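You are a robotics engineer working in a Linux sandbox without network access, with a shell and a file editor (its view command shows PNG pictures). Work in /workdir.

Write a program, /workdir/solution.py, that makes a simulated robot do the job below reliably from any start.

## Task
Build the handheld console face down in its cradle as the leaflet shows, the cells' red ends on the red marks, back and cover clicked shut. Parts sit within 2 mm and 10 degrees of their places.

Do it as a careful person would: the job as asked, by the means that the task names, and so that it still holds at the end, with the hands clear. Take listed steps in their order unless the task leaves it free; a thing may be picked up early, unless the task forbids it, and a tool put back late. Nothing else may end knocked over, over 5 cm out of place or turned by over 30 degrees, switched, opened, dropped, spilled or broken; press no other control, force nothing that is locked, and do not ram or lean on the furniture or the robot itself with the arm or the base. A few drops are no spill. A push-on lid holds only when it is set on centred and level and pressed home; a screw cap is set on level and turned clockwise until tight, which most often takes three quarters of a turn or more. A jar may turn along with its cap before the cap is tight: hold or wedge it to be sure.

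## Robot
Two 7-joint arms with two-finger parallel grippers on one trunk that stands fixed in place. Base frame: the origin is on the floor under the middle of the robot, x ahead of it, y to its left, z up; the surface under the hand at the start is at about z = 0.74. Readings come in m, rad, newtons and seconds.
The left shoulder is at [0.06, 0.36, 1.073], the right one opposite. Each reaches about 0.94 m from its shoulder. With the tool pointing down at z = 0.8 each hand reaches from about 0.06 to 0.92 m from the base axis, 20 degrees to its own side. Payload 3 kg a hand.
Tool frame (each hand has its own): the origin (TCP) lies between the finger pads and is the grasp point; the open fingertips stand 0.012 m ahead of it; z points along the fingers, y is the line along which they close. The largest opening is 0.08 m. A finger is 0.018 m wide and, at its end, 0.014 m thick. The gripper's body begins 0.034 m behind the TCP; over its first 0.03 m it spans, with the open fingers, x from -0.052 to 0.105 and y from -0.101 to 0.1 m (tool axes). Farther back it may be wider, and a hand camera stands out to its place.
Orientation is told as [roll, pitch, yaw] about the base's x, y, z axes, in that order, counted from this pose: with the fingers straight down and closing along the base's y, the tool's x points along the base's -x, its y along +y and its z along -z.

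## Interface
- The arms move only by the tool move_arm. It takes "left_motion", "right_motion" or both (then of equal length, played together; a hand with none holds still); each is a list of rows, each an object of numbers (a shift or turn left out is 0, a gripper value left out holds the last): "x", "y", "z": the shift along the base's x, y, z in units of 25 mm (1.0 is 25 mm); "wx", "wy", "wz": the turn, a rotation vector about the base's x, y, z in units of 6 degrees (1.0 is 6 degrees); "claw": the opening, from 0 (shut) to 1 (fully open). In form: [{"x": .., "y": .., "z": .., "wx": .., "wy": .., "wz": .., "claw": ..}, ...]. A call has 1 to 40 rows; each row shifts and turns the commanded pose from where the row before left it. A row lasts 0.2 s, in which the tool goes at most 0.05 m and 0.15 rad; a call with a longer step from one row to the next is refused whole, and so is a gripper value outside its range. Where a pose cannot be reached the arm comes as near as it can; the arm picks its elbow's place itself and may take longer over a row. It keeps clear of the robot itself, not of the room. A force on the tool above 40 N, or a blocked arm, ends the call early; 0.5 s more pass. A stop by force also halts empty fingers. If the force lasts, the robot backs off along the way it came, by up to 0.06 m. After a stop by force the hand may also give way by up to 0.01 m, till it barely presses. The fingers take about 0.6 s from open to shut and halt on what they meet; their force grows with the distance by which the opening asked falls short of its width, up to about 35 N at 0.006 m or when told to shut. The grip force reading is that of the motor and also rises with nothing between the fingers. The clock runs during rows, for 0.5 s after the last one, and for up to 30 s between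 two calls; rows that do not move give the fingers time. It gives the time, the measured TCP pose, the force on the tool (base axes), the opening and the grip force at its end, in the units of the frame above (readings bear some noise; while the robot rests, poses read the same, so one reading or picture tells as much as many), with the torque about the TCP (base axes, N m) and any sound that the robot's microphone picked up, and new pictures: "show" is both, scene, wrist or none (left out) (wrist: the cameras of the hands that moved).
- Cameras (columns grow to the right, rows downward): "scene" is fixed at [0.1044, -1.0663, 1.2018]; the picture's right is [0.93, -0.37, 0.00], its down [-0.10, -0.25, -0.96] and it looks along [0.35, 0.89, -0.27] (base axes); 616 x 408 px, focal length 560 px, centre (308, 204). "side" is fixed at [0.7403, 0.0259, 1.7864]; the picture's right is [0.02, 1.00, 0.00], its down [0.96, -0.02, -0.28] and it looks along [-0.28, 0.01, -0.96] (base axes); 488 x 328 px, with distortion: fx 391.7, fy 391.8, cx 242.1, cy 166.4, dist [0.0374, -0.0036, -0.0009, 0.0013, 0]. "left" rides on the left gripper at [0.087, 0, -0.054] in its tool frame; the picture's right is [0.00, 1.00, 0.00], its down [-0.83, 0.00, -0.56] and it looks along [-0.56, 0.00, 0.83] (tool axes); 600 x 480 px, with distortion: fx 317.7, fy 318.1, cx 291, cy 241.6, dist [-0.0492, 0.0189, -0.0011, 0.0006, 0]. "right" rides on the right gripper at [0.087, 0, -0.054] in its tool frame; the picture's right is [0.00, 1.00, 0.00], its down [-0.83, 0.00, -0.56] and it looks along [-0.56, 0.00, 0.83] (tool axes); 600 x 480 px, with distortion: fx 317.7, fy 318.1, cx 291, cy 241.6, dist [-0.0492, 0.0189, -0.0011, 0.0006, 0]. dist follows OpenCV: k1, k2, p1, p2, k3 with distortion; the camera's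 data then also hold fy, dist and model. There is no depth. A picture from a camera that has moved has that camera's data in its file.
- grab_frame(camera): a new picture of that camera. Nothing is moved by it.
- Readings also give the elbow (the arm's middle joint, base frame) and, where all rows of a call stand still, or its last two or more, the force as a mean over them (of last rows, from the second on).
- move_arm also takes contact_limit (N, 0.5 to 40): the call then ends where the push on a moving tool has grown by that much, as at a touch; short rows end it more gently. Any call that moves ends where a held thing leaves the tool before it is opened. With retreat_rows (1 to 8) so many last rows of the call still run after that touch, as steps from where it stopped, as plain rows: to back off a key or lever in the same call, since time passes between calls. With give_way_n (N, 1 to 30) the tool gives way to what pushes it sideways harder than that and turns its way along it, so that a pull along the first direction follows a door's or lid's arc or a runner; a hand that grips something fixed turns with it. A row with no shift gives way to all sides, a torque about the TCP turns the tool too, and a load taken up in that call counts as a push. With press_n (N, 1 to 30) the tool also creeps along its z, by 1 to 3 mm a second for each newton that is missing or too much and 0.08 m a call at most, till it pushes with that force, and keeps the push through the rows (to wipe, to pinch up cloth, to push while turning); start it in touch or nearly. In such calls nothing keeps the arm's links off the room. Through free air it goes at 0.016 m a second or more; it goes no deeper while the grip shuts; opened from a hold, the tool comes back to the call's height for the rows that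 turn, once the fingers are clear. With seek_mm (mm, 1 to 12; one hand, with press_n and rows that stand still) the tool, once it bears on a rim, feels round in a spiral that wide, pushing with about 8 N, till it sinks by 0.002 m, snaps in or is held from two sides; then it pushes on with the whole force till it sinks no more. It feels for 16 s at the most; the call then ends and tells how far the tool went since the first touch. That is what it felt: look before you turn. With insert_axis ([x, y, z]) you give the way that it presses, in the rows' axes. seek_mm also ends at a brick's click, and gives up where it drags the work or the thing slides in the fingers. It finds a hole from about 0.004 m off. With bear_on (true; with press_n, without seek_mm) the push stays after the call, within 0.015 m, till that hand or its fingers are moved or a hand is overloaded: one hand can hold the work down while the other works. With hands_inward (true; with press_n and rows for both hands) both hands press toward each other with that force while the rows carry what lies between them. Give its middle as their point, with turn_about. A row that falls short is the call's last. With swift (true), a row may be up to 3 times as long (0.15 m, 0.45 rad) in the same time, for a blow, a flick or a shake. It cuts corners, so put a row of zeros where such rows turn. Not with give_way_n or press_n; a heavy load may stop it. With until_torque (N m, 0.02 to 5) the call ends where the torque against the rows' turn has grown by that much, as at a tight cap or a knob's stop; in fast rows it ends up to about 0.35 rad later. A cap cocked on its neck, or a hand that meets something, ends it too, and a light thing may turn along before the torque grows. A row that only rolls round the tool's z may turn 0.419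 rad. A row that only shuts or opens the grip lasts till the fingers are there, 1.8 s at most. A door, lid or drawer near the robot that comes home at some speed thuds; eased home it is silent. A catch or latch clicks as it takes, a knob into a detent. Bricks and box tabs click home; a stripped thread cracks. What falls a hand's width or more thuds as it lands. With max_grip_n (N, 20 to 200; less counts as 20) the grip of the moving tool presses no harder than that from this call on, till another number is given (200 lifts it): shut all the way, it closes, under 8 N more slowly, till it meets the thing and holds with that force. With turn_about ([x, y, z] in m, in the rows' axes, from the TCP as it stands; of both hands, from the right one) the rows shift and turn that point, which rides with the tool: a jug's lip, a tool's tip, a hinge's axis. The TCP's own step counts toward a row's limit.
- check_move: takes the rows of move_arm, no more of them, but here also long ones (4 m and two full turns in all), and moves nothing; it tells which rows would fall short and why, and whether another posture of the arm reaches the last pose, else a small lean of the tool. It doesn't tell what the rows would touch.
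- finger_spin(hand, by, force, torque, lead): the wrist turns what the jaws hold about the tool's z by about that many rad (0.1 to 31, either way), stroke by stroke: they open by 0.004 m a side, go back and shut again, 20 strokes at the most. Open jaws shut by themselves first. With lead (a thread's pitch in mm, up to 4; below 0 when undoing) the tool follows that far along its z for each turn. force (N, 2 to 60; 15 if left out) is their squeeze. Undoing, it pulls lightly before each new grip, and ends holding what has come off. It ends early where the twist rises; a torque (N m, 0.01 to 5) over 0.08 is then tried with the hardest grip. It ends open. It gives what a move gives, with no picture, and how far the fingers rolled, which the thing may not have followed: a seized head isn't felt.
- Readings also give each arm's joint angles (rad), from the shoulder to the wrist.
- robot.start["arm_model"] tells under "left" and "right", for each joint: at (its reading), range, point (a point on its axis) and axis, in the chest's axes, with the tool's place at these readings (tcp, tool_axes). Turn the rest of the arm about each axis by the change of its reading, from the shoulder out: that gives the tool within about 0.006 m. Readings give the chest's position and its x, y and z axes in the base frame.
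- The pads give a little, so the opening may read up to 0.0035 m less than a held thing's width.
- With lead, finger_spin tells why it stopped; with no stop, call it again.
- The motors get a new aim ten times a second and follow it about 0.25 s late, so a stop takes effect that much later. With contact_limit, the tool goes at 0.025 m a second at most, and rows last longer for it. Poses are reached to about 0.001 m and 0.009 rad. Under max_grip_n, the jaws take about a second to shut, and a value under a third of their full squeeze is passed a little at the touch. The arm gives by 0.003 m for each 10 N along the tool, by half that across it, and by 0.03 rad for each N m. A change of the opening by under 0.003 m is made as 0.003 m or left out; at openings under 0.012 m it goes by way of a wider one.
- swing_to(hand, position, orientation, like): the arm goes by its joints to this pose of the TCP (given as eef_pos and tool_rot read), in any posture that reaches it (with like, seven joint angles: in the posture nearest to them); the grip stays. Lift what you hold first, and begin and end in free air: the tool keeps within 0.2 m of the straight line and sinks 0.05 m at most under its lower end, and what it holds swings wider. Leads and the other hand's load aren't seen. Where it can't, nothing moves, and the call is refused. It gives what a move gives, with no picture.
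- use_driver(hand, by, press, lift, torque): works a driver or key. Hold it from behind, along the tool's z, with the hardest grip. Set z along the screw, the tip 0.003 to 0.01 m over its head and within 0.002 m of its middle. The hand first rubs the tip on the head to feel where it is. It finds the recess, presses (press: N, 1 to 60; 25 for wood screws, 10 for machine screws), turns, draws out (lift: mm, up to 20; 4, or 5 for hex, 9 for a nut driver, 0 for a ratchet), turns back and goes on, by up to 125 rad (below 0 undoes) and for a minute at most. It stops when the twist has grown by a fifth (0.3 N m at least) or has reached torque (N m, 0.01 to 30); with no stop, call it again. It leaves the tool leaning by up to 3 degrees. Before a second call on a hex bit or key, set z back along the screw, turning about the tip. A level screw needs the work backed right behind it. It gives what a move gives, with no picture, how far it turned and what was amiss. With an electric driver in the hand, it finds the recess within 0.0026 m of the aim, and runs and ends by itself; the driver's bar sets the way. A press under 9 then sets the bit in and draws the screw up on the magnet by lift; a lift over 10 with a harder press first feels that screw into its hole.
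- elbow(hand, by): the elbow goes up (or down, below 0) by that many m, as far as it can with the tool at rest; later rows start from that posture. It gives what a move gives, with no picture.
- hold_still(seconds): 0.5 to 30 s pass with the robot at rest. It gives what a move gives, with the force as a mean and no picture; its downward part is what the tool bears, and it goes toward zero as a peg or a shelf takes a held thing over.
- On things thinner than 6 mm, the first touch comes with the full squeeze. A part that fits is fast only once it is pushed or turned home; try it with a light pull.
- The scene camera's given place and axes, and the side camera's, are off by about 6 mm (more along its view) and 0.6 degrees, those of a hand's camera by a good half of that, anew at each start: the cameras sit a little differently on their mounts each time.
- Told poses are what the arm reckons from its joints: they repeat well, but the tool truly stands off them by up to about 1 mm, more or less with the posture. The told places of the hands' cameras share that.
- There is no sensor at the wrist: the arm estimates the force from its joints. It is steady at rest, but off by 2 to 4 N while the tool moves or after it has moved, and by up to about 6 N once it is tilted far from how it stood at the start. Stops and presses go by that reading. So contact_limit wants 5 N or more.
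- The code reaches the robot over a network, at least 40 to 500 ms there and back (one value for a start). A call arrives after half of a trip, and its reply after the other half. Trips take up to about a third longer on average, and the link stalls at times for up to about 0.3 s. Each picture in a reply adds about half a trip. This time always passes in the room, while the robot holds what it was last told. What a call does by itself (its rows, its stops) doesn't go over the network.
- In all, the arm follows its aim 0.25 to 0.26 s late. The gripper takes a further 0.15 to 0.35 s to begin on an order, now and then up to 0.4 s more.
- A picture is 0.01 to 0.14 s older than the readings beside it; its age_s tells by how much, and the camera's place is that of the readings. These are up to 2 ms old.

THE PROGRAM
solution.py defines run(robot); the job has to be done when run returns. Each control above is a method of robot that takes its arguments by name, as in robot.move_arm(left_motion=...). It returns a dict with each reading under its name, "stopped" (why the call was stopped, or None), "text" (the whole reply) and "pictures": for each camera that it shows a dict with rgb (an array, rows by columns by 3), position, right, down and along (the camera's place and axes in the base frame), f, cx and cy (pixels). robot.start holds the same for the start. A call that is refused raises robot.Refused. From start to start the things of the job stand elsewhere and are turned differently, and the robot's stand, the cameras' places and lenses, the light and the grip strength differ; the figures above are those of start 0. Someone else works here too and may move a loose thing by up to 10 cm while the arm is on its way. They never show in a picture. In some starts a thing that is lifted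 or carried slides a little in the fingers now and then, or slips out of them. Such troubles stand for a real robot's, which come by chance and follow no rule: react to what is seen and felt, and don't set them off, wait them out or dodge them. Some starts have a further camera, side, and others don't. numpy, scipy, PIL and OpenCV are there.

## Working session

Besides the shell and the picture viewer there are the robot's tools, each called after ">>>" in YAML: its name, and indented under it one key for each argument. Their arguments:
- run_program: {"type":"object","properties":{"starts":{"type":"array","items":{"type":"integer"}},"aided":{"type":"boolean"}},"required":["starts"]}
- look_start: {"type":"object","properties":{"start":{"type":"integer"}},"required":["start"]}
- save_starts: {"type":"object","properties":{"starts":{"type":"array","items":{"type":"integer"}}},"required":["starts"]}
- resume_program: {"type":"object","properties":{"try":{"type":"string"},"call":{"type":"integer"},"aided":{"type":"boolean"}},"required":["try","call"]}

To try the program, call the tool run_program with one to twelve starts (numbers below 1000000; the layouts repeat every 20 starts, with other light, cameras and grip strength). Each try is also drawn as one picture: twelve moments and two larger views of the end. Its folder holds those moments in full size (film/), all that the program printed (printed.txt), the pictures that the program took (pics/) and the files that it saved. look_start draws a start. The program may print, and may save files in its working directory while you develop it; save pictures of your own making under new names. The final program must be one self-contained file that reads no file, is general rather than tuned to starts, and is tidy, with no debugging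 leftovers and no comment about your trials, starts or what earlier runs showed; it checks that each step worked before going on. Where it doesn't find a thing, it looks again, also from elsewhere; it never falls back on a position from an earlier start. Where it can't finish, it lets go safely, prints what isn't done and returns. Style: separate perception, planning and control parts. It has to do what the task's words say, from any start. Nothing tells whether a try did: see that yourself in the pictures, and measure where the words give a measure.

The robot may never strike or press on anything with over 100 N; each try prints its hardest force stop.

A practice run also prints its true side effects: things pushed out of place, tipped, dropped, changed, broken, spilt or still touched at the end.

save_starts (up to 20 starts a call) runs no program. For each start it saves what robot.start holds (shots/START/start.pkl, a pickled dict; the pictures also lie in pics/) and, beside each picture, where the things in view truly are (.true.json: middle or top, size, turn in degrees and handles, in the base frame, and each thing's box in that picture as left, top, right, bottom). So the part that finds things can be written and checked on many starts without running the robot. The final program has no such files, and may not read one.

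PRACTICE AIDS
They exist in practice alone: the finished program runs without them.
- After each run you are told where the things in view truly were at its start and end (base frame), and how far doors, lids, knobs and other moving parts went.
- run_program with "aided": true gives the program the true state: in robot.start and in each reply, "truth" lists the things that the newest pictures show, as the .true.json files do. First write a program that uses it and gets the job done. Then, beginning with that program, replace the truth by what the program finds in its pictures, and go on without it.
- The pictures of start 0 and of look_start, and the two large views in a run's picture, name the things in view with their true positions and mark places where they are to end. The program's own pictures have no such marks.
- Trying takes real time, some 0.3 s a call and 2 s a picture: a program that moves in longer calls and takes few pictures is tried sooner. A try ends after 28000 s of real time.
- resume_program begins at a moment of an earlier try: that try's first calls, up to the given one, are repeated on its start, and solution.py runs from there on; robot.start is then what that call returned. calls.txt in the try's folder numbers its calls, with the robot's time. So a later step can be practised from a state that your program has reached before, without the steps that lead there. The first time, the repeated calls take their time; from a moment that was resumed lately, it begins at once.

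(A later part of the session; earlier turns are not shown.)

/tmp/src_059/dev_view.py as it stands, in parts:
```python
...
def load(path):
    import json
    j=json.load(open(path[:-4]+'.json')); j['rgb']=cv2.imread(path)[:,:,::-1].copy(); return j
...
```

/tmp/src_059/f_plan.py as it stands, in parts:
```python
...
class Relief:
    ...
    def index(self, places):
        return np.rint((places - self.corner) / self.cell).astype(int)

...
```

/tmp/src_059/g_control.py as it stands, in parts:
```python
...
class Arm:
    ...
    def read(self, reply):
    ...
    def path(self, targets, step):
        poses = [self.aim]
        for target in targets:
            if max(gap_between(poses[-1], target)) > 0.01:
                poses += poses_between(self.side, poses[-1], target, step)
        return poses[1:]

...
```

>>> run_program:
  starts: [207,208,209,210,211,212,213,214,215,216,217,218]

```text
start 207: the program ran to its end; ended at 1297 s after 490 calls; force stops 0; side effects: none; picture: runs/059_start207/film.png
truly, at the start (base frame, m): cross key middle [0.589, 0.017, 0.759], turned 103.0 degrees; round key middle [0.514, -0.072, 0.759], turned -157.0 degrees; round key middle [0.597, 0.089, 0.759], turned -21.0 degrees; start key strip middle [0.549, -0.383, 0.744], turned -168.0 degrees; shoulder key middle [0.602, -0.124, 0.759], turned 9.0 degrees; shoulder key middle [0.513, -0.332, 0.759], turned 41.0 degrees; rubber pad middle [0.672, -0.189, 0.764], turned -90.0 degrees; rubber pad middle [0.672, -0.289, 0.764], turned -90.0 degrees; screen module middle [0.757, -0.199, 0.764], turned -90.0 degrees; loudspeaker middle [0.765, 0.012, 0.758], turned -77.0 degrees; circuit board middle [0.642, 0.221, 0.767], turned -90.0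 degrees; back shell middle [0.775, 0.308, 0.765], turned -7.0 degrees; penlight cell middle [0.546, 0.166, 0.766], turned -90.0 degrees; penlight cell middle [0.546, 0.076, 0.766], turned -90.0 degrees; cell cover middle [0.515, 0.251, 0.763], turned -148.0 degrees; patch lead middle [0.555, -0.506, 0.743]
truly, at the end (base frame, m): cross key middle [0.691, -0.063, 0.763], turned 90.0 degrees; start key strip middle [0.66, -0.009, 0.763], turned -90.0 degrees; shoulder key middle [0.726, -0.063, 0.768], turned -90.0 degrees; shoulder key middle [0.726, 0.045, 0.768], turned -90.0 degrees; rubber pad middle [0.691, -0.063, 0.77], turned -88.0 degrees; rubber pad middle [0.692, 0.045, 0.77], turned -89.0 degrees; screen module middle [0.695, -0.01, 0.766], turned -90.0 degrees; loudspeaker middle [0.662, 0.046, 0.767], turned -75.0 degrees; circuit board middle [0.687, -0.01, 0.778], turned -90.0 degrees; back shell middle [0.687, -0.009, 0.786], turned -90.0 degrees; penlight cell middle [0.678, -0.009, 0.793], turned 90.0 degrees; penlight cell middle [0.696, -0.009, 0.793], turned -90.0 degrees; cell cover middle [0.687, -0.009, 0.795], turned -90.0 degrees; patch lead middle [0.555, -0.506, 0.743]; patch lead middle [0.555, 0.483, 0.743]; patch lead middle [0.556, 0.551, 0.743]
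The console is built.

start 208: the program ran to its end; ended at 1803 s after 604 calls; force stops 0; side effects: none; picture: runs/059_start208/film.png
truly, at the start (base frame, m): cross key middle [0.443, -0.073, 0.751], turned -87.0 degrees; round key middle [0.565, 0.132, 0.759], turned -105.0 degrees; round key middle [0.528, -0.02, 0.759], turned 158.0 degrees; start key strip middle [0.479, -0.331, 0.744], turned -41.0 degrees; shoulder key middle [0.428, 0.137, 0.745], turned -82.0 degrees; shoulder key middle [0.585, -0.18, 0.759], turned -172.0 degrees; rubber pad middle [0.622, -0.139, 0.764], turned -90.0 degrees; rubber pad middle [0.622, -0.239, 0.764], turned -90.0 degrees; screen module middle [0.707, -0.149, 0.764], turned -90.0 degrees; loudspeaker middle [0.72, -0.296, 0.758], turned 81.0 degrees; circuit board middle [0.592, 0.271, 0.767], turned -90.0 degrees; back shell middle [0.706, 0.362, 0.765], turned 103.0 degrees; penlight cell middle [0.496, 0.216, 0.766], turned -90.0 degrees; penlight cell middle [0.496, 0.126, 0.766], turned -90.0 degrees; cell cover middle [0.579, 0.41, 0.759], turned -7.0 degrees; front shell middle [0.637, 0.041, 0.77], turned -90.0 degrees
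truly, at the end (base frame, m): cross key middle [0.642, -0.014, 0.763], turned -89.0 degrees; start key strip middle [0.611, 0.041, 0.763], turned 90.0 degrees; shoulder key middle [0.676, 0.095, 0.768], turned -90.0 degrees; rubber pad middle [0.642, -0.013, 0.77], turned -88.0 degrees; rubber pad middle [0.642, 0.094, 0.77], turned -88.0 degrees; screen module middle [0.646, 0.041, 0.766], turned -90.0 degrees; loudspeaker middle [0.613, 0.096, 0.767], turned 112.0 degrees; circuit board middle [0.638, 0.041, 0.778], turned -90.0 degrees; back shell middle [0.638, 0.041, 0.786], turned -90.0 degrees; penlight cell middle [0.647, 0.041, 0.793], turned -90.0 degrees; penlight cell middle [0.629, 0.041, 0.793], turned 90.0 degrees; cell cover middle [0.638, 0.041, 0.795], turned -90.0 degrees; patch lead middle [0.505, 0.533, 0.743]; patch lead middle [0.505, -0.525, 0.743]; patch lead middle [0.505, -0.456, 0.743]; patch lead middle [0.506, 0.601, 0.743]
Trying to seat the cover: the part did not go in.
The console is built.

start 209: the program ran to its end; ended at 1383 s after 542 calls; force stops 0; side effects: none; picture: runs/059_start209/film.png
truly, at the start (base frame, m): cross key middle [0.407, 0.037, 0.759], turned 176.0 degrees; round key middle [0.451, -0.032, 0.759], turned -23.0 degrees; round key middle [0.405, 0.202, 0.759], turned -35.0 degrees; start key strip middle [0.517, -0.158, 0.759], turned -104.0 degrees; shoulder key middle [0.395, -0.245, 0.754], turned 168.0 degrees; shoulder key middle [0.465, 0.047, 0.759], turned -137.0 degrees; rubber pad middle [0.572, -0.089, 0.764], turned -90.0 degrees; rubber pad middle [0.572, -0.189, 0.764], turned -90.0 degrees; screen module middle [0.657, -0.099, 0.764], turned -90.0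 degrees; loudspeaker middle [0.69, -0.236, 0.758], turned 96.0 degrees; circuit board middle [0.542, 0.321, 0.767], turned -90.0 degrees; back shell middle [0.647, 0.321, 0.765], turned -90.0 degrees; penlight cell middle [0.446, 0.266, 0.766], turned -90.0 degrees; penlight cell middle [0.446, 0.176, 0.766], turned -90.0 degrees; cell cover middle [0.45, 0.348, 0.763], turned 136.0 degrees; front shell middle [0.587, 0.091, 0.77], turned -90.0 degrees
truly, at the end (base frame, m): cross key middle [0.591, 0.036, 0.763], turned 180.0 degrees; start key strip middle [0.56, 0.09, 0.763], turned -91.0 degrees; shoulder key middle [0.626, 0.036, 0.768], turned -90.0 degrees; rubber pad middle [0.591, 0.036, 0.77], turned -89.0 degrees; rubber pad middle [0.592, 0.144, 0.77], turned -88.0 degrees; screen module middle [0.595, 0.091, 0.766], turned -90.0 degrees; loudspeaker middle [0.563, 0.145, 0.767], turned 132.0 degrees; circuit board middle [0.588, 0.09, 0.778], turned -90.0 degrees; back shell middle [0.587, 0.091, 0.786], turned -90.0 degrees; penlight cell middle [0.579, 0.091, 0.793], turned 89.0 degrees; penlight cell middle [0.596, 0.091, 0.793], turned -90.0 degrees; cell cover middle [0.587, 0.091, 0.795], turned 90.0 degrees; patch lead middle [0.455, -0.475, 0.743]; patch lead middle [0.455, 0.583, 0.743]; patch lead middle [0.455, -0.406, 0.743]; monitor plug middle [0.551, -0.497, 0.746], turned -90.0 degrees
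Trying to seat the cross key: the part slipped out of the fingers.
The console is built.

start 210: the program ran to its end; ended at 1544 s after 567 calls; force stops 0; side effects: none; picture: runs/059_start210/film.png
truly, at the start (base frame, m): cross key middle [0.475, -0.257, 0.759], turned -127.0 degrees; round key middle [0.417, 0.038, 0.759], turned 170.0 degrees; round key middle [0.49, 0.038, 0.759], turned -70.0 degrees; start key strip middle [0.516, -0.028, 0.759], turned -124.0 degrees; shoulder key middle [0.558, -0.297, 0.745], turned -3.0 degrees; shoulder key middle [0.394, -0.064, 0.744], turned 89.0 degrees; rubber pad middle [0.572, -0.089, 0.764], turned -90.0 degrees; rubber pad middle [0.572, -0.189, 0.764], turned -90.0 degrees; screen module middle [0.657, -0.099, 0.764], turned -90.0 degrees; loudspeaker middle [0.707, -0.279, 0.744], turned -9.0 degrees; circuit board middle [0.542, 0.321, 0.767], turned -90.0 degrees; back shell middle [0.647, 0.321, 0.765], turned -90.0 degrees; penlight cell middle [0.446, 0.266, 0.766], turned -90.0 degrees; penlight cell middle [0.446, 0.176, 0.766], turned -90.0 degrees; cell cover middle [0.438, 0.394, 0.763], turned 83.0 degrees; front shell middle [0.587, 0.091, 0.77], turned -90.0 degrees
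truly, at the end (base frame, m): cross key middle [0.591, 0.038, 0.763], turned -90.0 degrees; start key strip middle [0.56, 0.091, 0.763], turned -90.0 degrees; shoulder key middle [0.626, 0.038, 0.768], turned -90.0 degrees; shoulder key middle [0.626, 0.145, 0.768], turned -90.0 degrees; rubber pad middle [0.591, 0.037, 0.77], turned -89.0 degrees; rubber pad middle [0.591, 0.145, 0.77], turned -89.0 degrees; screen module middle [0.595, 0.091, 0.766], turned -90.0 degrees; loudspeaker middle [0.562, 0.146, 0.767], turned 147.0 degrees; circuit board middle [0.587, 0.091, 0.778], turned -90.0 degrees; back shell middle [0.587, 0.091, 0.786], turned -90.0 degrees; penlight cell middle [0.596, 0.091, 0.793], turned -89.0 degrees; cell cover middle [0.587, 0.091, 0.795], turned 90.0 degrees; patch lead middle [0.455, -0.475, 0.743]; patch lead middle [0.455, 0.583, 0.743]; patch lead middle [0.455, -0.406, 0.743]; monitor plug middle [0.551, -0.497, 0.746], turned -90.0 degrees
The console is built.

start 211: the program ran to its end; ended at 1607 s after 653 calls; force stops 0; side effects: none; picture: runs/059_start211/film.png
truly, at the start (base frame, m): cross key middle [0.577, -0.154, 0.759], turned -109.0 degrees; round key middle [0.65, -0.151, 0.759], turned 29.0 degrees; round key middle [0.565, -0.097, 0.759], turned 14.0 degrees; start key strip middle [0.547, -0.343, 0.744], turned -90.0 degrees; shoulder key middle [0.565, 0.034, 0.759], turned -104.0 degrees; shoulder key middle [0.664, -0.321, 0.759], turned 37.0 degrees; rubber pad middle [0.722, -0.239, 0.764], turned -90.0 degrees; rubber pad middle [0.722, -0.339, 0.764], turned -90.0 degrees; screen module middle [0.807, -0.249, 0.764], turned -90.0 degrees; loudspeaker middle [0.773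, -0.184, 0.758], turned -65.0 degrees; circuit board middle [0.692, 0.171, 0.767], turned -90.0 degrees; back shell middle [0.825, 0.233, 0.765], turned 158.0 degrees; penlight cell middle [0.596, 0.116, 0.766], turned -90.0 degrees; penlight cell middle [0.596, 0.026, 0.766], turned -90.0 degrees; cell cover middle [0.541, 0.206, 0.759], turned 115.0 degrees; patch lead middle [0.605, -0.556, 0.743]
truly, at the end (base frame, m): cross key middle [0.741, -0.113, 0.763], turned -90.0 degrees; round key middle [0.749, 0.003, 0.763], turned 33.0 degrees; round key middle [0.736, -0.013, 0.763], turned 11.0 degrees; start key strip middle [0.711, -0.059, 0.763], turned -91.0 degrees; shoulder key middle [0.776, -0.113, 0.768], turned -91.0 degrees; shoulder key middle [0.776, -0.005, 0.768], turned -90.0 degrees; rubber pad middle [0.741, -0.113, 0.77], turned -88.0 degrees; rubber pad middle [0.742, -0.005, 0.77], turned -89.0 degrees; screen module middle [0.746, -0.059, 0.766], turned -90.0 degrees; loudspeaker middle [0.713, -0.004, 0.767], turned -50.0 degrees; circuit board middle [0.738, -0.059, 0.778], turned -90.0 degrees; back shell middle [0.738, -0.059, 0.786], turned -90.0 degrees; penlight cell middle [0.729, -0.059, 0.793], turned 90.0 degrees; penlight cell middle [0.747, -0.059, 0.793], turned -90.0 degrees; cell cover middle [0.738, -0.059, 0.795], turned 90.0 degrees; patch lead middle [0.606, 0.501, 0.743]
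Trying to seat the cross key: the part has slid in the fingers.
Trying to seat the far cell: the part has slid in the fingers.
Trying to seat the cover: the place is taken.
The console is built.

start 212: the program ran to its end; ended at 1302 s after 528 calls; force stops 0; side effects: none; picture: runs/059_start212/film.png
truly, at the start (base frame, m): cross key middle [0.488, -0.009, 0.745], turned -169.0 degrees; round key middle [0.601, -0.365, 0.759], turned 101.0 degrees; round key middle [0.576, -0.146, 0.759], turned 144.0 degrees; start key strip middle [0.587, -0.067, 0.759], turned -133.0 degrees; shoulder key middle [0.564, -0.334, 0.759], turned -173.0 degrees; shoulder key middle [0.479, -0.36, 0.744], turned 94.0 degrees; rubber pad middle [0.672, -0.189, 0.764], turned -90.0 degrees; rubber pad middle [0.672, -0.289, 0.764], turned -90.0 degrees; screen module middle [0.757, -0.199, 0.764], turned -90.0 degrees; loudspeaker middle [0.718, -0.395, 0.744], turned -20.0 degrees; circuit board middle [0.642, 0.221, 0.767], turned -90.0 degrees; back shell middle [0.755, 0.22, 0.765], turned -90.0 degrees; penlight cell middle [0.546, 0.166, 0.766], turned -90.0 degrees; penlight cell middle [0.546, 0.076, 0.766], turned -90.0 degrees; cell cover middle [0.488, 0.163, 0.759], turned 161.0 degrees; front shell middle [0.687, -0.009, 0.77], turned -90.0 degrees
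truly, at the end (base frame, m): cross key middle [0.692, -0.063, 0.763], turned -180.0 degrees; start key strip middle [0.66, -0.009, 0.763], turned -90.0 degrees; shoulder key middle [0.727, -0.062, 0.768], turned -90.0 degrees; rubber pad middle [0.692, -0.062, 0.77], turned -88.0 degrees; rubber pad middle [0.692, 0.046, 0.77], turned -88.0 degrees; screen module middle [0.695, -0.008, 0.766], turned -90.0 degrees; loudspeaker middle [0.662, 0.047, 0.767], turned 16.0 degrees; circuit board middle [0.687, -0.008, 0.778], turned -89.0 degrees; back shell middle [0.688, -0.009, 0.786], turned -90.0 degrees; penlight cell middle [0.679, -0.009, 0.793], turned 91.0 degrees; penlight cell middle [0.697, -0.008, 0.793], turned -90.0 degrees; cell cover middle [0.688, -0.009, 0.795], turned 90.0 degrees; patch lead middle [0.555, -0.506, 0.743]; patch lead middle [0.555, 0.483, 0.743]; patch lead middle [0.556, 0.551, 0.743]; patch lead middle [0.556, -0.575, 0.743]
The console is built.

start 213: the program ran to its end; ended at 1813 s after 727 calls; force stops 0; side effects: none; picture: runs/059_start213/film.png
truly, at the start (base frame, m): cross key middle [0.534, 0.09, 0.745], turned 85.0 degrees; round key middle [0.595, -0.067, 0.759], turned 59.0 degrees; round key middle [0.67, -0.235, 0.759], turned 112.0 degrees; start key strip middle [0.555, -0.06, 0.759], turned -42.0 degrees; shoulder key middle [0.656, 0.062, 0.759], turned 80.0 degrees; shoulder key middle [0.539, -0.167, 0.745], turned 71.0 degrees; rubber pad middle [0.722, -0.089, 0.764], turned -90.0 degrees; rubber pad middle [0.722, -0.189, 0.764], turned -90.0 degrees; screen module middle [0.807, -0.099, 0.764], turned -90.0 degrees; loudspeaker middle [0.799, -0.258, 0.758],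 turned -166.0 degrees; circuit board middle [0.692, 0.321, 0.767], turned -90.0 degrees; back shell middle [0.785, 0.314, 0.765], turned -88.0 degrees; penlight cell middle [0.596, 0.266, 0.766], turned -90.0 degrees; penlight cell middle [0.596, 0.176, 0.766], turned -90.0 degrees; cell cover middle [0.651, 0.433, 0.763], turned -169.0 degrees; phono plug middle [0.699, -0.385, 0.746], turned -90.0 degrees
truly, at the end (base frame, m): cross key middle [0.741, 0.037, 0.763], turned 90.0 degrees; start key strip middle [0.71, 0.091, 0.763], turned -90.0 degrees; shoulder key middle [0.775, 0.145, 0.768], turned -89.0 degrees; shoulder key middle [0.776, 0.037, 0.768], turned -90.0 degrees; rubber pad middle [0.741, 0.037, 0.77], turned -88.0 degrees; rubber pad middle [0.741, 0.145, 0.77], turned -88.0 degrees; screen module middle [0.745, 0.091, 0.766], turned -90.0 degrees; loudspeaker middle [0.712, 0.146, 0.767], turned -113.0 degrees; circuit board middle [0.737, 0.091, 0.778], turned -90.0 degrees; back shell middle [0.737, 0.091, 0.786], turned -90.0 degrees; penlight cell middle [0.746, 0.091, 0.793], turned -90.0 degrees; penlight cell middle [0.728, 0.091, 0.793], turned 91.0 degrees; cell cover middle [0.737, 0.091, 0.795], turned 90.0 degrees; patch lead middle [0.606, -0.475, 0.743]; patch lead middle [0.605, 0.583, 0.743]; patch lead middle [0.605, -0.406, 0.743]
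Trying to seat the start key strip: the part slipped out of the fingers.
Trying to seat the loudspeaker: the part slipped out of the fingers.
Trying to seat the near cell: the part slipped out of the fingers.
Trying to seat the near cell: the part slipped out of the fingers.
Trying to seat the far cell: the part has slid in the fingers.
The console is built.

start 214: the program ran to its end; ended at 1630 s after 591 calls; force stops 0; side effects: none; picture: runs/059_start214/film.png
truly, at the start (base frame, m): cross key middle [0.491, 0.132, 0.759], turned 118.0 degrees; round key middle [0.411, -0.172, 0.759], turned -88.0 degrees; round key middle [0.434, -0.009, 0.759], turned -100.0 degrees; start key strip middle [0.486, -0.334, 0.744], turned 177.0 degrees; shoulder key middle [0.48, -0.05, 0.759], turned 93.0 degrees; shoulder key middle [0.413, 0.067, 0.759], turned 27.0 degrees; rubber pad middle [0.572, -0.139, 0.764], turned -90.0 degrees; rubber pad middle [0.572, -0.239, 0.764], turned -90.0 degrees; screen module middle [0.657, -0.149, 0.764], turned -90.0 degrees; loudspeaker middle [0.691, -0.262, 0.758], turned -69.0 degrees; circuit board middle [0.542, 0.271, 0.767], turned -90.0 degrees; back shell middle [0.636, 0.336, 0.765], turned -97.0 degrees; penlight cell middle [0.446, 0.216, 0.766], turned -90.0 degrees; penlight cell middle [0.446, 0.126, 0.766], turned -90.0 degrees; cell cover middle [0.395, 0.288, 0.761], turned 152.0 degrees; front shell middle [0.587, 0.041, 0.77], turned -90.0 degrees
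truly, at the end (base frame, m): cross key middle [0.591, -0.013, 0.763], turned 179.0 degrees; start key strip middle [0.561, 0.042, 0.763], turned -91.0 degrees; rubber pad middle [0.591, -0.013, 0.77], turned -90.0 degrees; rubber pad middle [0.593, 0.095, 0.77], turned -90.0 degrees; screen module middle [0.595, 0.041, 0.766], turned -91.0 degrees; loudspeaker middle [0.564, 0.096, 0.767], turned -35.0 degrees; circuit board middle [0.587, 0.041, 0.778], turned -91.0 degrees; back shell middle [0.587, 0.041, 0.786], turned -91.0 degrees; penlight cell middle [0.596, 0.041, 0.793], turned -91.0 degrees; penlight cell middle [0.579, 0.041, 0.793], turned 89.0 degrees; cell cover middle [0.587, 0.041, 0.795], turned 89.0 degrees; patch lead middle [0.455, 0.533, 0.743]; patch lead middle [0.456, -0.525, 0.743]; patch lead middle [0.455, -0.456, 0.743]; patch lead middle [0.456, 0.601, 0.743]; power plug middle [0.549, 0.512, 0.746], turned -90.0 degrees
Trying to seat the start key strip: the hand was stopped.
Trying to seat the circuit board: the part has slid in the fingers.
Trying to seat the near cell: the part did not go in.
Trying to seat the far cell: the part has slid in the fingers.
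The console is built.

start 215: the program ran to its end; ended at 1450 s after 550 calls; force stops 0; side effects: none; picture: runs/059_start215/film.png
truly, at the start (base frame, m): cross key middle [0.676, -0.289, 0.745], turned -17.0 degrees; round key middle [0.497, 0.127, 0.759], turned 107.0 degrees; round key middle [0.441, 0.135, 0.759], turned -178.0 degrees; start key strip middle [0.445, -0.007, 0.759], turned 100.0 degrees; shoulder key middle [0.44, -0.385, 0.744], turned -52.0 degrees; shoulder key middle [0.383, -0.055, 0.759], turned 7.0 degrees; rubber pad middle [0.522, -0.189, 0.764], turned -90.0 degrees; rubber pad middle [0.522, -0.289, 0.764], turned -90.0 degrees; screen module middle [0.607, -0.199, 0.764], turned -90.0 degrees; loudspeaker middle [0.566, -0.135, 0.758], turned 91.0 degrees; circuit board middle [0.492, 0.221, 0.767], turned -90.0 degrees; back shell middle [0.597, 0.221, 0.765], turned -90.0 degrees; penlight cell middle [0.396, 0.166, 0.766], turned -90.0 degrees; penlight cell middle [0.396, 0.076, 0.766], turned -90.0 degrees; cell cover middle [0.397, 0.35, 0.763], turned 0.0 degrees; front shell middle [0.537, -0.009, 0.77], turned -90.0 degrees
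truly, at the end (base frame, m): cross key middle [0.541, -0.063, 0.763], turned 0.0 degrees; round key middle [0.549, 0.053, 0.763], turned 109.0 degrees; round key middle [0.536, 0.037, 0.763], turned 146.0 degrees; start key strip middle [0.511, -0.009, 0.763], turned 90.0 degrees; shoulder key middle [0.576, -0.063, 0.768], turned -90.0 degrees; rubber pad middle [0.541, -0.063, 0.77], turned -89.0 degrees; screen module middle [0.545, -0.009, 0.766], turned -90.0 degrees; loudspeaker middle [0.513, 0.046, 0.767], turned 105.0 degrees; circuit board middle [0.537, -0.009, 0.778], turned -90.0 degrees; back shell middle [0.538, -0.009, 0.786], turned -90.0 degrees; penlight cell middle [0.529, -0.009, 0.793], turned 89.0 degrees; penlight cell middle [0.547, -0.009, 0.793], turned -90.0 degrees; cell cover middle [0.538, -0.009, 0.795], turned -90.0 degrees; patch lead middle [0.405, 0.483, 0.743]; patch lead middle [0.405, -0.506, 0.743]; patch lead middle [0.406, 0.551, 0.743]
Trying to seat the blue key: the part slipped out of the fingers.
Trying to seat the right shoulder key: the part did not go in.
The console is built.

start 216: the program ran to its end; ended at 1753 s after 634 calls; force stops 0; side effects: none; picture: runs/059_start216/film.png
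truly, at the start (base frame, m): cross key middle [0.571, -0.296, 0.759], turned -28.0 degrees; round key middle [0.624, -0.191, 0.759], turned 133.0 degrees; round key middle [0.553, 0.01, 0.759], turned 123.0 degrees; start key strip middle [0.663, -0.207, 0.759], turned -117.0 degrees; shoulder key middle [0.659, 0.023, 0.759], turned -72.0 degrees; shoulder key middle [0.626, -0.056, 0.759], turned -82.0 degrees; rubber pad middle [0.722, -0.139, 0.764], turned -90.0 degrees; rubber pad middle [0.722, -0.239, 0.764], turned -90.0 degrees; screen module middle [0.807, -0.149, 0.764], turned -90.0 degrees; loudspeaker middle [0.813, -0.329, 0.744], turned 14.0 degrees; circuit board middle [0.692, 0.271, 0.767], turned -90.0 degrees; back shell middle [0.821, 0.326, 0.765], turned -4.0 degrees; penlight cell middle [0.596, 0.216, 0.766], turned -90.0 degrees; penlight cell middle [0.596, 0.126, 0.766], turned -90.0 degrees; cell cover middle [0.678, 0.396, 0.763], turned 35.0 degrees; front shell middle [0.737, 0.041, 0.77], turned -90.0 degrees
truly, at the end (base frame, m): cross key middle [0.741, -0.013, 0.763], turned 0.0 degrees; round key middle [0.748, 0.103, 0.763], turned 169.0 degrees; round key middle [0.736, 0.087, 0.763], turned 124.0 degrees; start key strip middle [0.71, 0.041, 0.763], turned -90.0 degrees; shoulder key middle [0.776, 0.095, 0.768], turned -90.0 degrees; shoulder key middle [0.776, -0.013, 0.768], turned -90.0 degrees; rubber pad middle [0.741, -0.013, 0.77], turned -89.0 degrees; rubber pad middle [0.742, 0.095, 0.77], turned -89.0 degrees; screen module middle [0.745, 0.041, 0.766], turned -90.0 degrees; loudspeaker middle [0.713, 0.096, 0.767], turned 22.0 degrees; circuit board middle [0.737, 0.041, 0.778], turned -90.0 degrees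; back shell middle [0.737, 0.041, 0.786], turned -90.0 degrees; penlight cell middle [0.728, 0.041, 0.793], turned 89.0 degrees; penlight cell middle [0.746, 0.041, 0.793], turned -91.0 degrees; cell cover middle [0.737, 0.041, 0.795], turned 90.0 degrees; patch lead middle [0.605, 0.533, 0.743]
Trying to seat the start key strip: the part slipped out of the fingers.
Trying to seat the start key strip: the part slipped out of the fingers.
Trying to seat the start key strip: the part slipped out of the fingers.
Trying to seat the loudspeaker: the part slipped out of the fingers.
Trying to seat the loudspeaker: the part slipped out of the fingers.
Trying to seat the near cell: the part slipped out of the fingers.
The console is built.

start 217: the program ran to its end; ended at 1253 s after 490 calls; force stops 0; side effects: none; picture: runs/059_start217/film.png
truly, at the start (base frame, m): cross key middle [0.506, -0.028, 0.759], turned 140.0 degrees; round key middle [0.465, 0.309, 0.759], turned -32.0 degrees; round key middle [0.459, 0.279, 0.759], turned 55.0 degrees; start key strip middle [0.509, -0.21, 0.759], turned -57.0 degrees; shoulder key middle [0.512, 0.124, 0.759], turned -46.0 degrees; shoulder key middle [0.435, -0.275, 0.744], turned 175.0 degrees; rubber pad middle [0.622, -0.089, 0.764], turned -90.0 degrees; rubber pad middle [0.622, -0.189, 0.764], turned -90.0 degrees; screen module middle [0.707, -0.099, 0.764], turned -90.0 degrees; loudspeaker middle [0.623, -0.265, 0.758], turned 52.0 degrees; circuit board middle [0.592, 0.321, 0.767], turned -90.0 degrees; back shell middle [0.697, 0.321, 0.765], turned -90.0 degrees; penlight cell middle [0.496, 0.266, 0.766], turned -90.0 degrees; penlight cell middle [0.496, 0.176, 0.766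], turned -90.0 degrees; cell cover middle [0.473, 0.365, 0.763], turned 167.0 degrees; front shell middle [0.637, 0.091, 0.77], turned -90.0 degrees
truly, at the end (base frame, m): cross key middle [0.642, 0.037, 0.763], turned 180.0 degrees; start key strip middle [0.611, 0.091, 0.763], turned -89.0 degrees; shoulder key middle [0.676, 0.037, 0.768], turned -89.0 degrees; shoulder key middle [0.676, 0.145, 0.768], turned -90.0 degrees; rubber pad middle [0.641, 0.037, 0.77], turned -89.0 degrees; rubber pad middle [0.642, 0.145, 0.77], turned -88.0 degrees; screen module middle [0.645, 0.091, 0.766], turned -90.0 degrees; loudspeaker middle [0.613, 0.146, 0.767], turned 80.0 degrees; circuit board middle [0.637, 0.091, 0.778], turned -90.0 degrees; back shell middle [0.638, 0.091, 0.786], turned -90.0 degrees; penlight cell middle [0.629, 0.091, 0.793], turned 90.0 degrees; penlight cell middle [0.647, 0.091, 0.793], turned -90.0 degrees; cell cover middle [0.638, 0.091, 0.795], turned 90.0 degrees; patch lead middle [0.506, -0.475, 0.743]; patch lead middle [0.505, 0.583, 0.743]; patch lead middle [0.505, -0.406, 0.743]
The console is built.

start 218: the program ran to its end; ended at 1849 s after 641 calls; force stops 0; side effects: none; picture: runs/059_start218/film.png
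truly, at the start (base frame, m): cross key middle [0.445, -0.191, 0.752], turned -2.0 degrees; round key middle [0.565, -0.127, 0.759], turned -167.0 degrees; round key middle [0.466, -0.264, 0.759], turned 93.0 degrees; start key strip middle [0.526, -0.222, 0.759], turned 149.0 degrees; shoulder key middle [0.438, -0.079, 0.748], turned 173.0 degrees; shoulder key middle [0.534, -0.259, 0.759], turned -33.0 degrees; rubber pad middle [0.622, -0.089, 0.764], turned -90.0 degrees; rubber pad middle [0.622, -0.189, 0.764], turned -90.0 degrees; screen module middle [0.707, -0.099, 0.764], turned -90.0 degrees; loudspeaker middle [0.65, -0.286, 0.748], turned 171.0 degrees; circuit board middle [0.592, 0.321, 0.767], turned -90.0 degrees; back shell middle [0.736, 0.409, 0.765], turned 58.0 degrees; penlight cell middle [0.496, 0.266, 0.766], turned -90.0 degrees; penlight cell middle [0.496, 0.176, 0.766], turned -90.0 degrees; cell cover middle [0.443, 0.448, 0.756], turned -126.0 degrees; patch lead middle [0.505, -0.406, 0.743]
truly, at the end (base frame, m): cross key middle [0.642, 0.038, 0.763], turned 0.0 degrees; round key middle [0.635, 0.137, 0.763], turned 117.0 degrees; start key strip middle [0.611, 0.091, 0.763], turned 90.0 degrees; shoulder key middle [0.677, 0.037, 0.768], turned -90.0 degrees; shoulder key middle [0.676, 0.145, 0.768], turned -90.0 degrees; rubber pad middle [0.642, 0.038, 0.77], turned -89.0 degrees; rubber pad middle [0.642, 0.146, 0.77], turned -89.0 degrees; screen module middle [0.646, 0.091, 0.766], turned -90.0 degrees; loudspeaker middle [0.613, 0.146, 0.767], turned -72.0 degrees; circuit board middle [0.638, 0.091, 0.778], turned -90.0 degrees; back shell middle [0.638, 0.091, 0.786], turned -90.0 degrees; penlight cell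 middle [0.629, 0.091, 0.793], turned 90.0 degrees; penlight cell middle [0.647, 0.091, 0.793], turned -89.0 degrees; cell cover middle [0.638, 0.091, 0.795], turned -90.0 degrees; patch lead middle [0.505, -0.475, 0.743]; patch lead middle [0.505, 0.583, 0.743]
Trying to seat the cross key: the part slipped out of the fingers.
Trying to seat the right shoulder key: the part has slid in the fingers.
Trying to seat the near cell: the part did not go in.
Trying to seat the cover: the place is taken.
The console is built.
```

```bash
cd /workdir && cat tools/crop.py; python3 -c "
import json;print(json.load(open(sorted(__import__('glob').glob('runs/059_start214/pics/1*_left.json'))[0])))"; ls tools
```

```text
# crop.py RUN x y z half [a:b]: crops round a base-frame point (m) from all wrist pictures that show it
import sys,glob,json,os,numpy as np,cv2
d=glob.glob('/workdir/runs/'+sys.argv[1])[0]; P=np.array(list(map(float,sys.argv[2:5]))); half=float(sys.argv[5]); a,b=map(int,sys.argv[6].split(':'))
ims=[]
for f in sorted(glob.glob(d+'/pics/*.png')):
    n=int(os.path.basename(f).split('_')[0])
    if not a<=n<=b or not os.path.exists(f[:-3]+'json'): continue
    j=json.load(open(f[:-3]+'json')); q=np.array([j['right'],j['down'],j['along']])@(P-j['position'])
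    if q[2]<=0: continue
    u=j['f']*q[:2]/q[2]+(j['cx'],j['cy'])
    if not(30<u[0]<570 and 30<u[1]<450): continue
    k=150/(half*j['f']/q[2]); im=cv2.warpAffine(cv2.imread(f),np.array([[k,0,150-k*u[0]],[0,k,150-k*u[1]]]),(300,300),flags=cv2.INTER_CUBIC)
    im=np.clip(255*(im/230.)**0.7,0,255).astype(np.uint8); cv2.putText(im,'%d %.0f'%(n,q[2]*1000),(2,14),0,0.5,(0,0,220),2); ims.append((q[2],im))
ims=[i for _,i in sorted(ims,key=lambda o:o[0])[:12]]; cols=4
M=np.zeros(((len(ims)+cols-1)//cols*300,cols*300,3),np.uint8)
for k,i in enumerate(ims): M[k//cols*300:k//cols*300+300,k%cols*300:k%cols*300+300]=i
cv2.imwrite('/workdir/view/crop.png',M); print(len(ims))
{'position': [0.6271, 0.3564, 0.9042], 'right': [0.8636, 0.5041, -0.002], 'down': [0.5041, -0.8636, 0.006], 'along': [0.0013, -0.0061, -1.0], 'f': 317.7, 'cx': 291.0, 'cy': 241.6, 'fy': 318.1, 'dist': [-0.0492, 0.0189, -0.0011, 0.0006, 0], 'model': 'radial', 'age_s': 0.106}
ba0.py
build.py
c1.py
cam.py
crop.py
e60.py
e61.py
e62.py
e63.py
ed.py
ends.py
ex_head.py
k1.py
k2.py
kv.py
lg.py
lib.py
lq.sh
m1.py
m2.py
m3.py
m4.py
m5.py
m6.py
m7.py
mk.sh
mont.py
p1.py
p2.py
pv.py
s1.py
s2.py
s3.py
s4.py
s5.py
st.py
st2.py
starts.py
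t1.py
t2.py
t3.py
t4.py
t5.py
t6.py
t7.py
t8.py
t9.py
tl.py
tune.py
u1.py
u2.py
u3.py
v1.py
v2.py
v3.py
v4.py
v5.py
w1.py
w10.py
w11.py
w12.py
w13.py
w14.py
w15.py
w16.py
w17.py
w18.py
w19.py
w2.py
w20.py
w21.py
w22.py
w3.py
w4.py
w5.py
w6.py
w7.py
w8.py
w9.py
x1.py
x10.py
x11.py
x12.py
x2.py
x3.py
x4.py
x5.py
x7.py
x8.py
x9.py
```

```bash
cd /workdir && cat > tools/inside.py <<'E'
# inside.py RUNPREFIX: for each run, top views of the console just before the pads, the board and the cover go on
import sys,glob,json,os,numpy as np,cv2
SH={0:None}
def plan_view(f,j,c,z):
    ys,xs=np.meshgrid(np.linspace(.085,-.085,400),np.linspace(.048,-.048,226))
    P=np.stack([c[0]+xs,c[1]+ys,0*xs+z],-1)-j['position']; q=P@np.array([j['right'],j['down'],j['along']]).T
    x,y=q[...,0]/q[...,2],q[...,1]/q[...,2]; r=x*x+y*y; k=1+r*(j['dist'][0]+r*j['dist'][1])
    return cv2.remap(cv2.imread(f),np.float32(x*k*j['f']+j['cx']),np.float32(y*k*j['f']+j['cy']),cv2.INTER_CUBIC)
CR={0:(.587,.041),1:(.687,-.059),2:(.737,.141),6:(.587,.091),7:(.687,-.009),8:(.637,.041),9:(.587,.091),10:(.587,.091),11:(.737,-.059),12:(.687,-.009),13:(.737,.091),14:(.587,.041),15:(.537,-.009),16:(.737,.041),17:(.637,.091),18:(.637,.091),19:(.637,-.059)}
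CR.update(json.loads(sys.argv[3]) and {int(k):v for k,v in json.loads(sys.argv[3]).items()} if len(sys.argv)>3 else {})
rows=[]
a,b=map(int,sys.argv[2].split(':'))
for d in sorted(glob.glob('/workdir/runs/%s*'%sys.argv[1]))[a:b]:
    s=int(d.split('start')[1]); c=np.array(CR[s%20]); seq=[]
    for f in sorted(glob.glob(d+'/pics/*.png'),key=lambda f:int(os.path.basename(f).split('_')[0])):
        if not os.path.exists(f[:-3]+'json'): continue
        j=json.load(open(f[:-3]+'json'))
        if 'dist' not in j or j['f']>340: continue
        q=np.array([j['right'],j['down'],j['along']])@(np.r_[c,.768]-j['position'])
        if not(0.1<q[2]<0.21 and abs(q[0])<0.07 and abs(q[1])<0.07 and j['along'][2]<-0.9): continue
        im=plan_view(f,j,c,.768); B,G,R=np.float32(cv2.blur(im,(5,5))).transpose(2,0,1)+3
        teal=((G/R>1.6)&(B/G>0.8))[70:140,40:110].mean(); green=((G/R>1.4)&(G/B>1.3)).mean(); lid=((R/B>2)&(R>G))[70:130,150:250].mean()
        seq.append((int(os.path.basename(f).split('_')[0]),teal,green,lid,im,j['along'][2]))
    first=lambda t:next((k for k,e in enumerate(seq) if t(e)),len(seq))
    kt=first(lambda e:e[1]>0.4); kg=first(lambda e:e[2]>0.2)
    pick=lambda k:min(seq[max(0,k-3):k],key=lambda e:e[5])
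    row=[]
    for e in (pick(kt),pick(kg),pick(len(seq))):
        im=np.clip(255*(e[4]/np.percentile(e[4],98))**0.7,0,255).astype(np.uint8); cv2.putText(im,'%d #%d'%(s,e[0]),(2,14),0,0.5,(0,0,220),2); row.append(im)
    rows.append(np.hstack(row))
cv2.imwrite('/workdir/view/inside.png',np.vstack(rows))
E
OMP_NUM_THREADS=1 python3 tools/inside.py 059 0:6 && cp view/inside.png view/inside_a.png && OMP_NUM_THREADS=1 python3 tools/inside.py 059 6:12 && cp view/inside.png view/inside_b.png
```

```text
(no output)
```

View /workdir/view/inside_a.png

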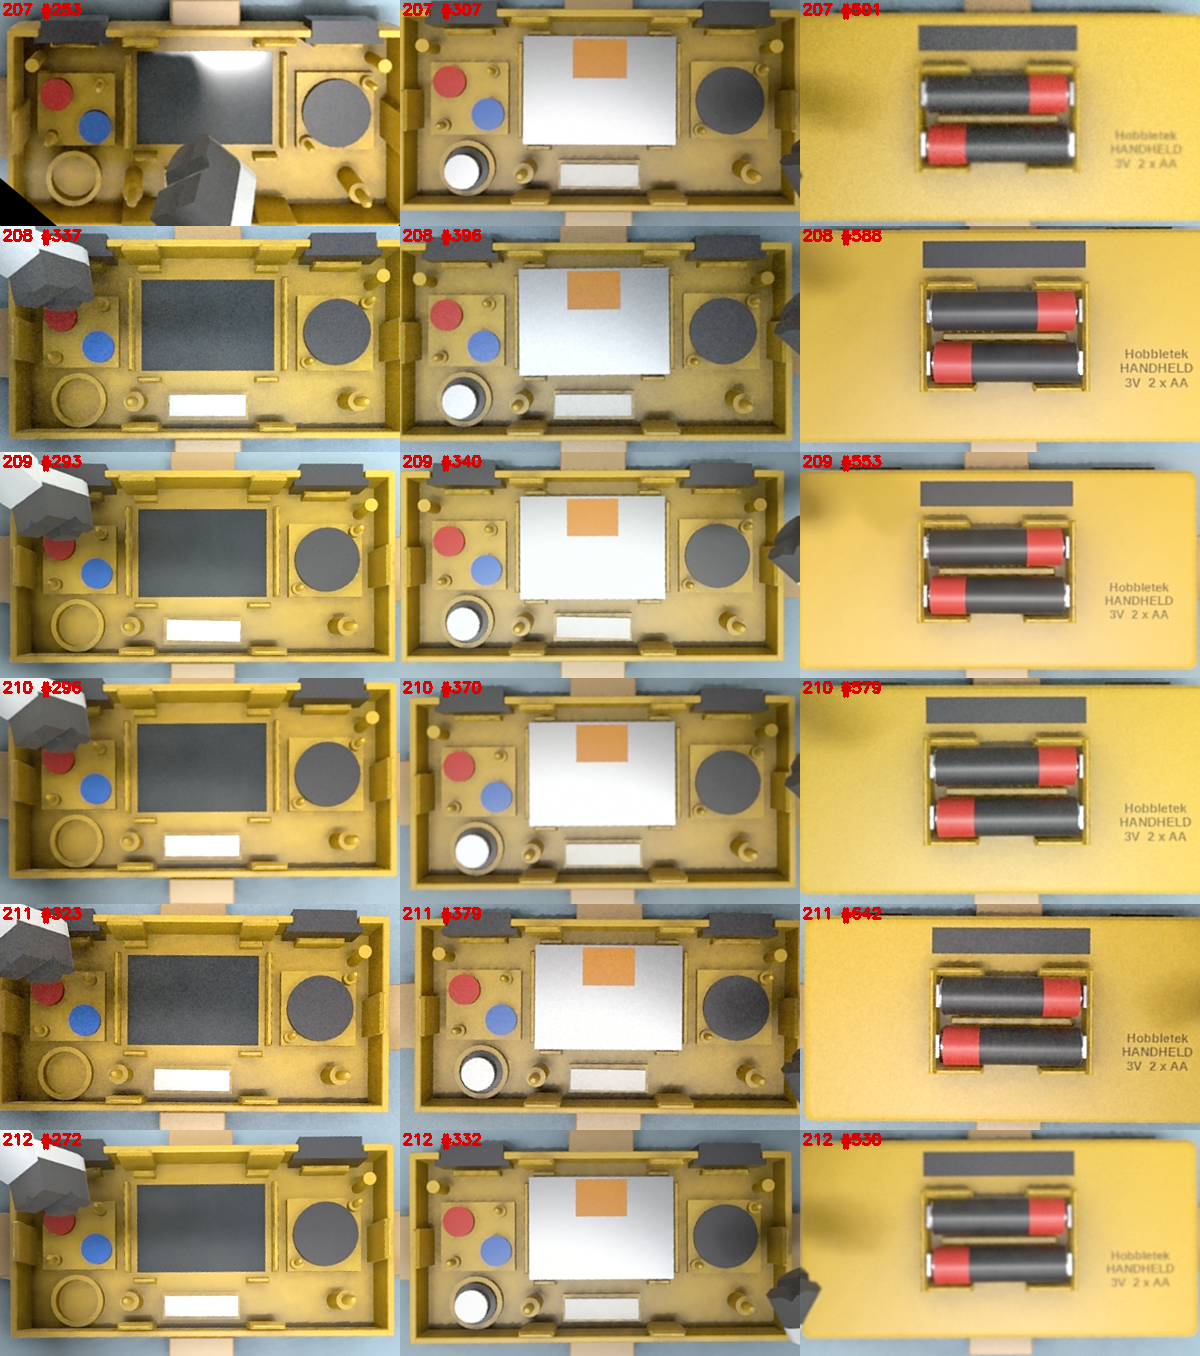

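View /workdir/view/inside_b.png

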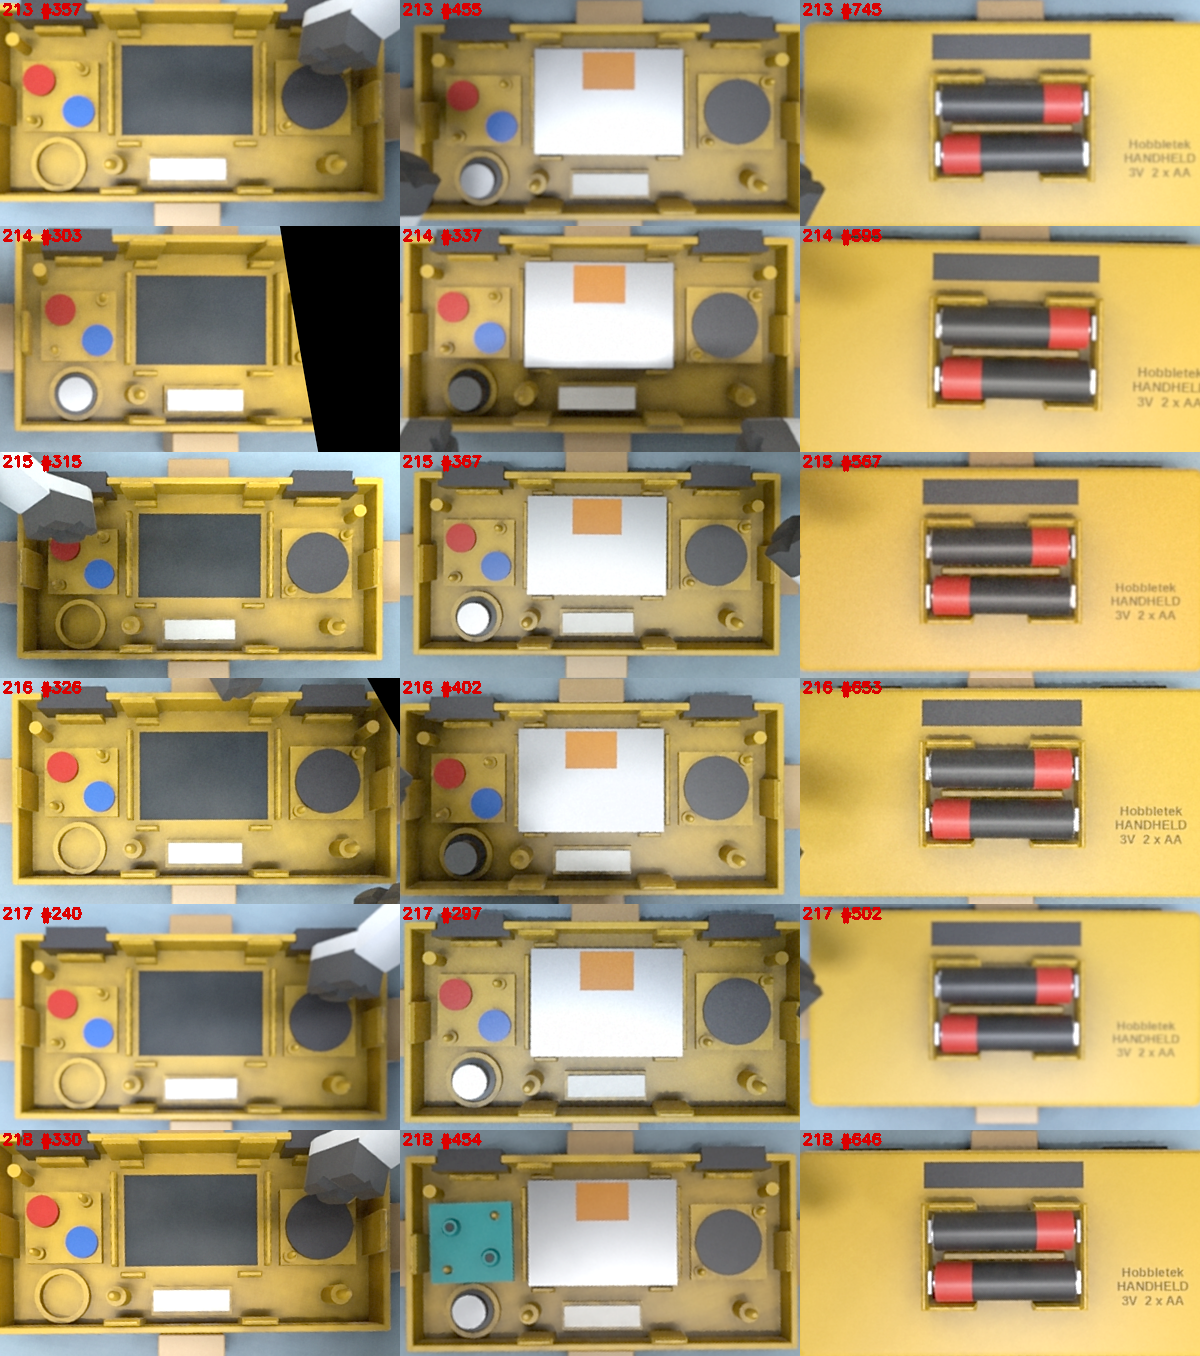

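```bash
cd /workdir && cat > tools/marks.py <<'E'
import sys,re
src=open('/workdir/tools/inside.py').read()
src=src[:src.index("    first=lambda")]+'''
    def cells(e):
        g=e[4][60:170,130:270].astype(float); return (g.max(2)-g.min(2)<25).mean()
    kl=next(k for k,e in enumerate(seq) if e[3]>0.8 and any(x[2]>0.2 for x in seq[:k]))
    c=[e for e in seq[kl:] if cells(e)<0.12][:6]; e=min(c,key=lambda e:e[5])
    im=np.clip(255*(e[4]/np.percentile(e[4],98))**0.7,0,255).astype(np.uint8); cv2.putText(im,'%d #%d'%(s,e[0]),(2,14),0,0.5,(0,0,220),2); rows.append(im)
cv2.imwrite('/workdir/view/marks.png',np.vstack([np.hstack(rows[k:k+3]) for k in range(0,len(rows),3)]))
'''
exec(src)
E
OMP_NUM_THREADS=1 python3 tools/marks.py 059 0:12
```

```text
(no output)
```

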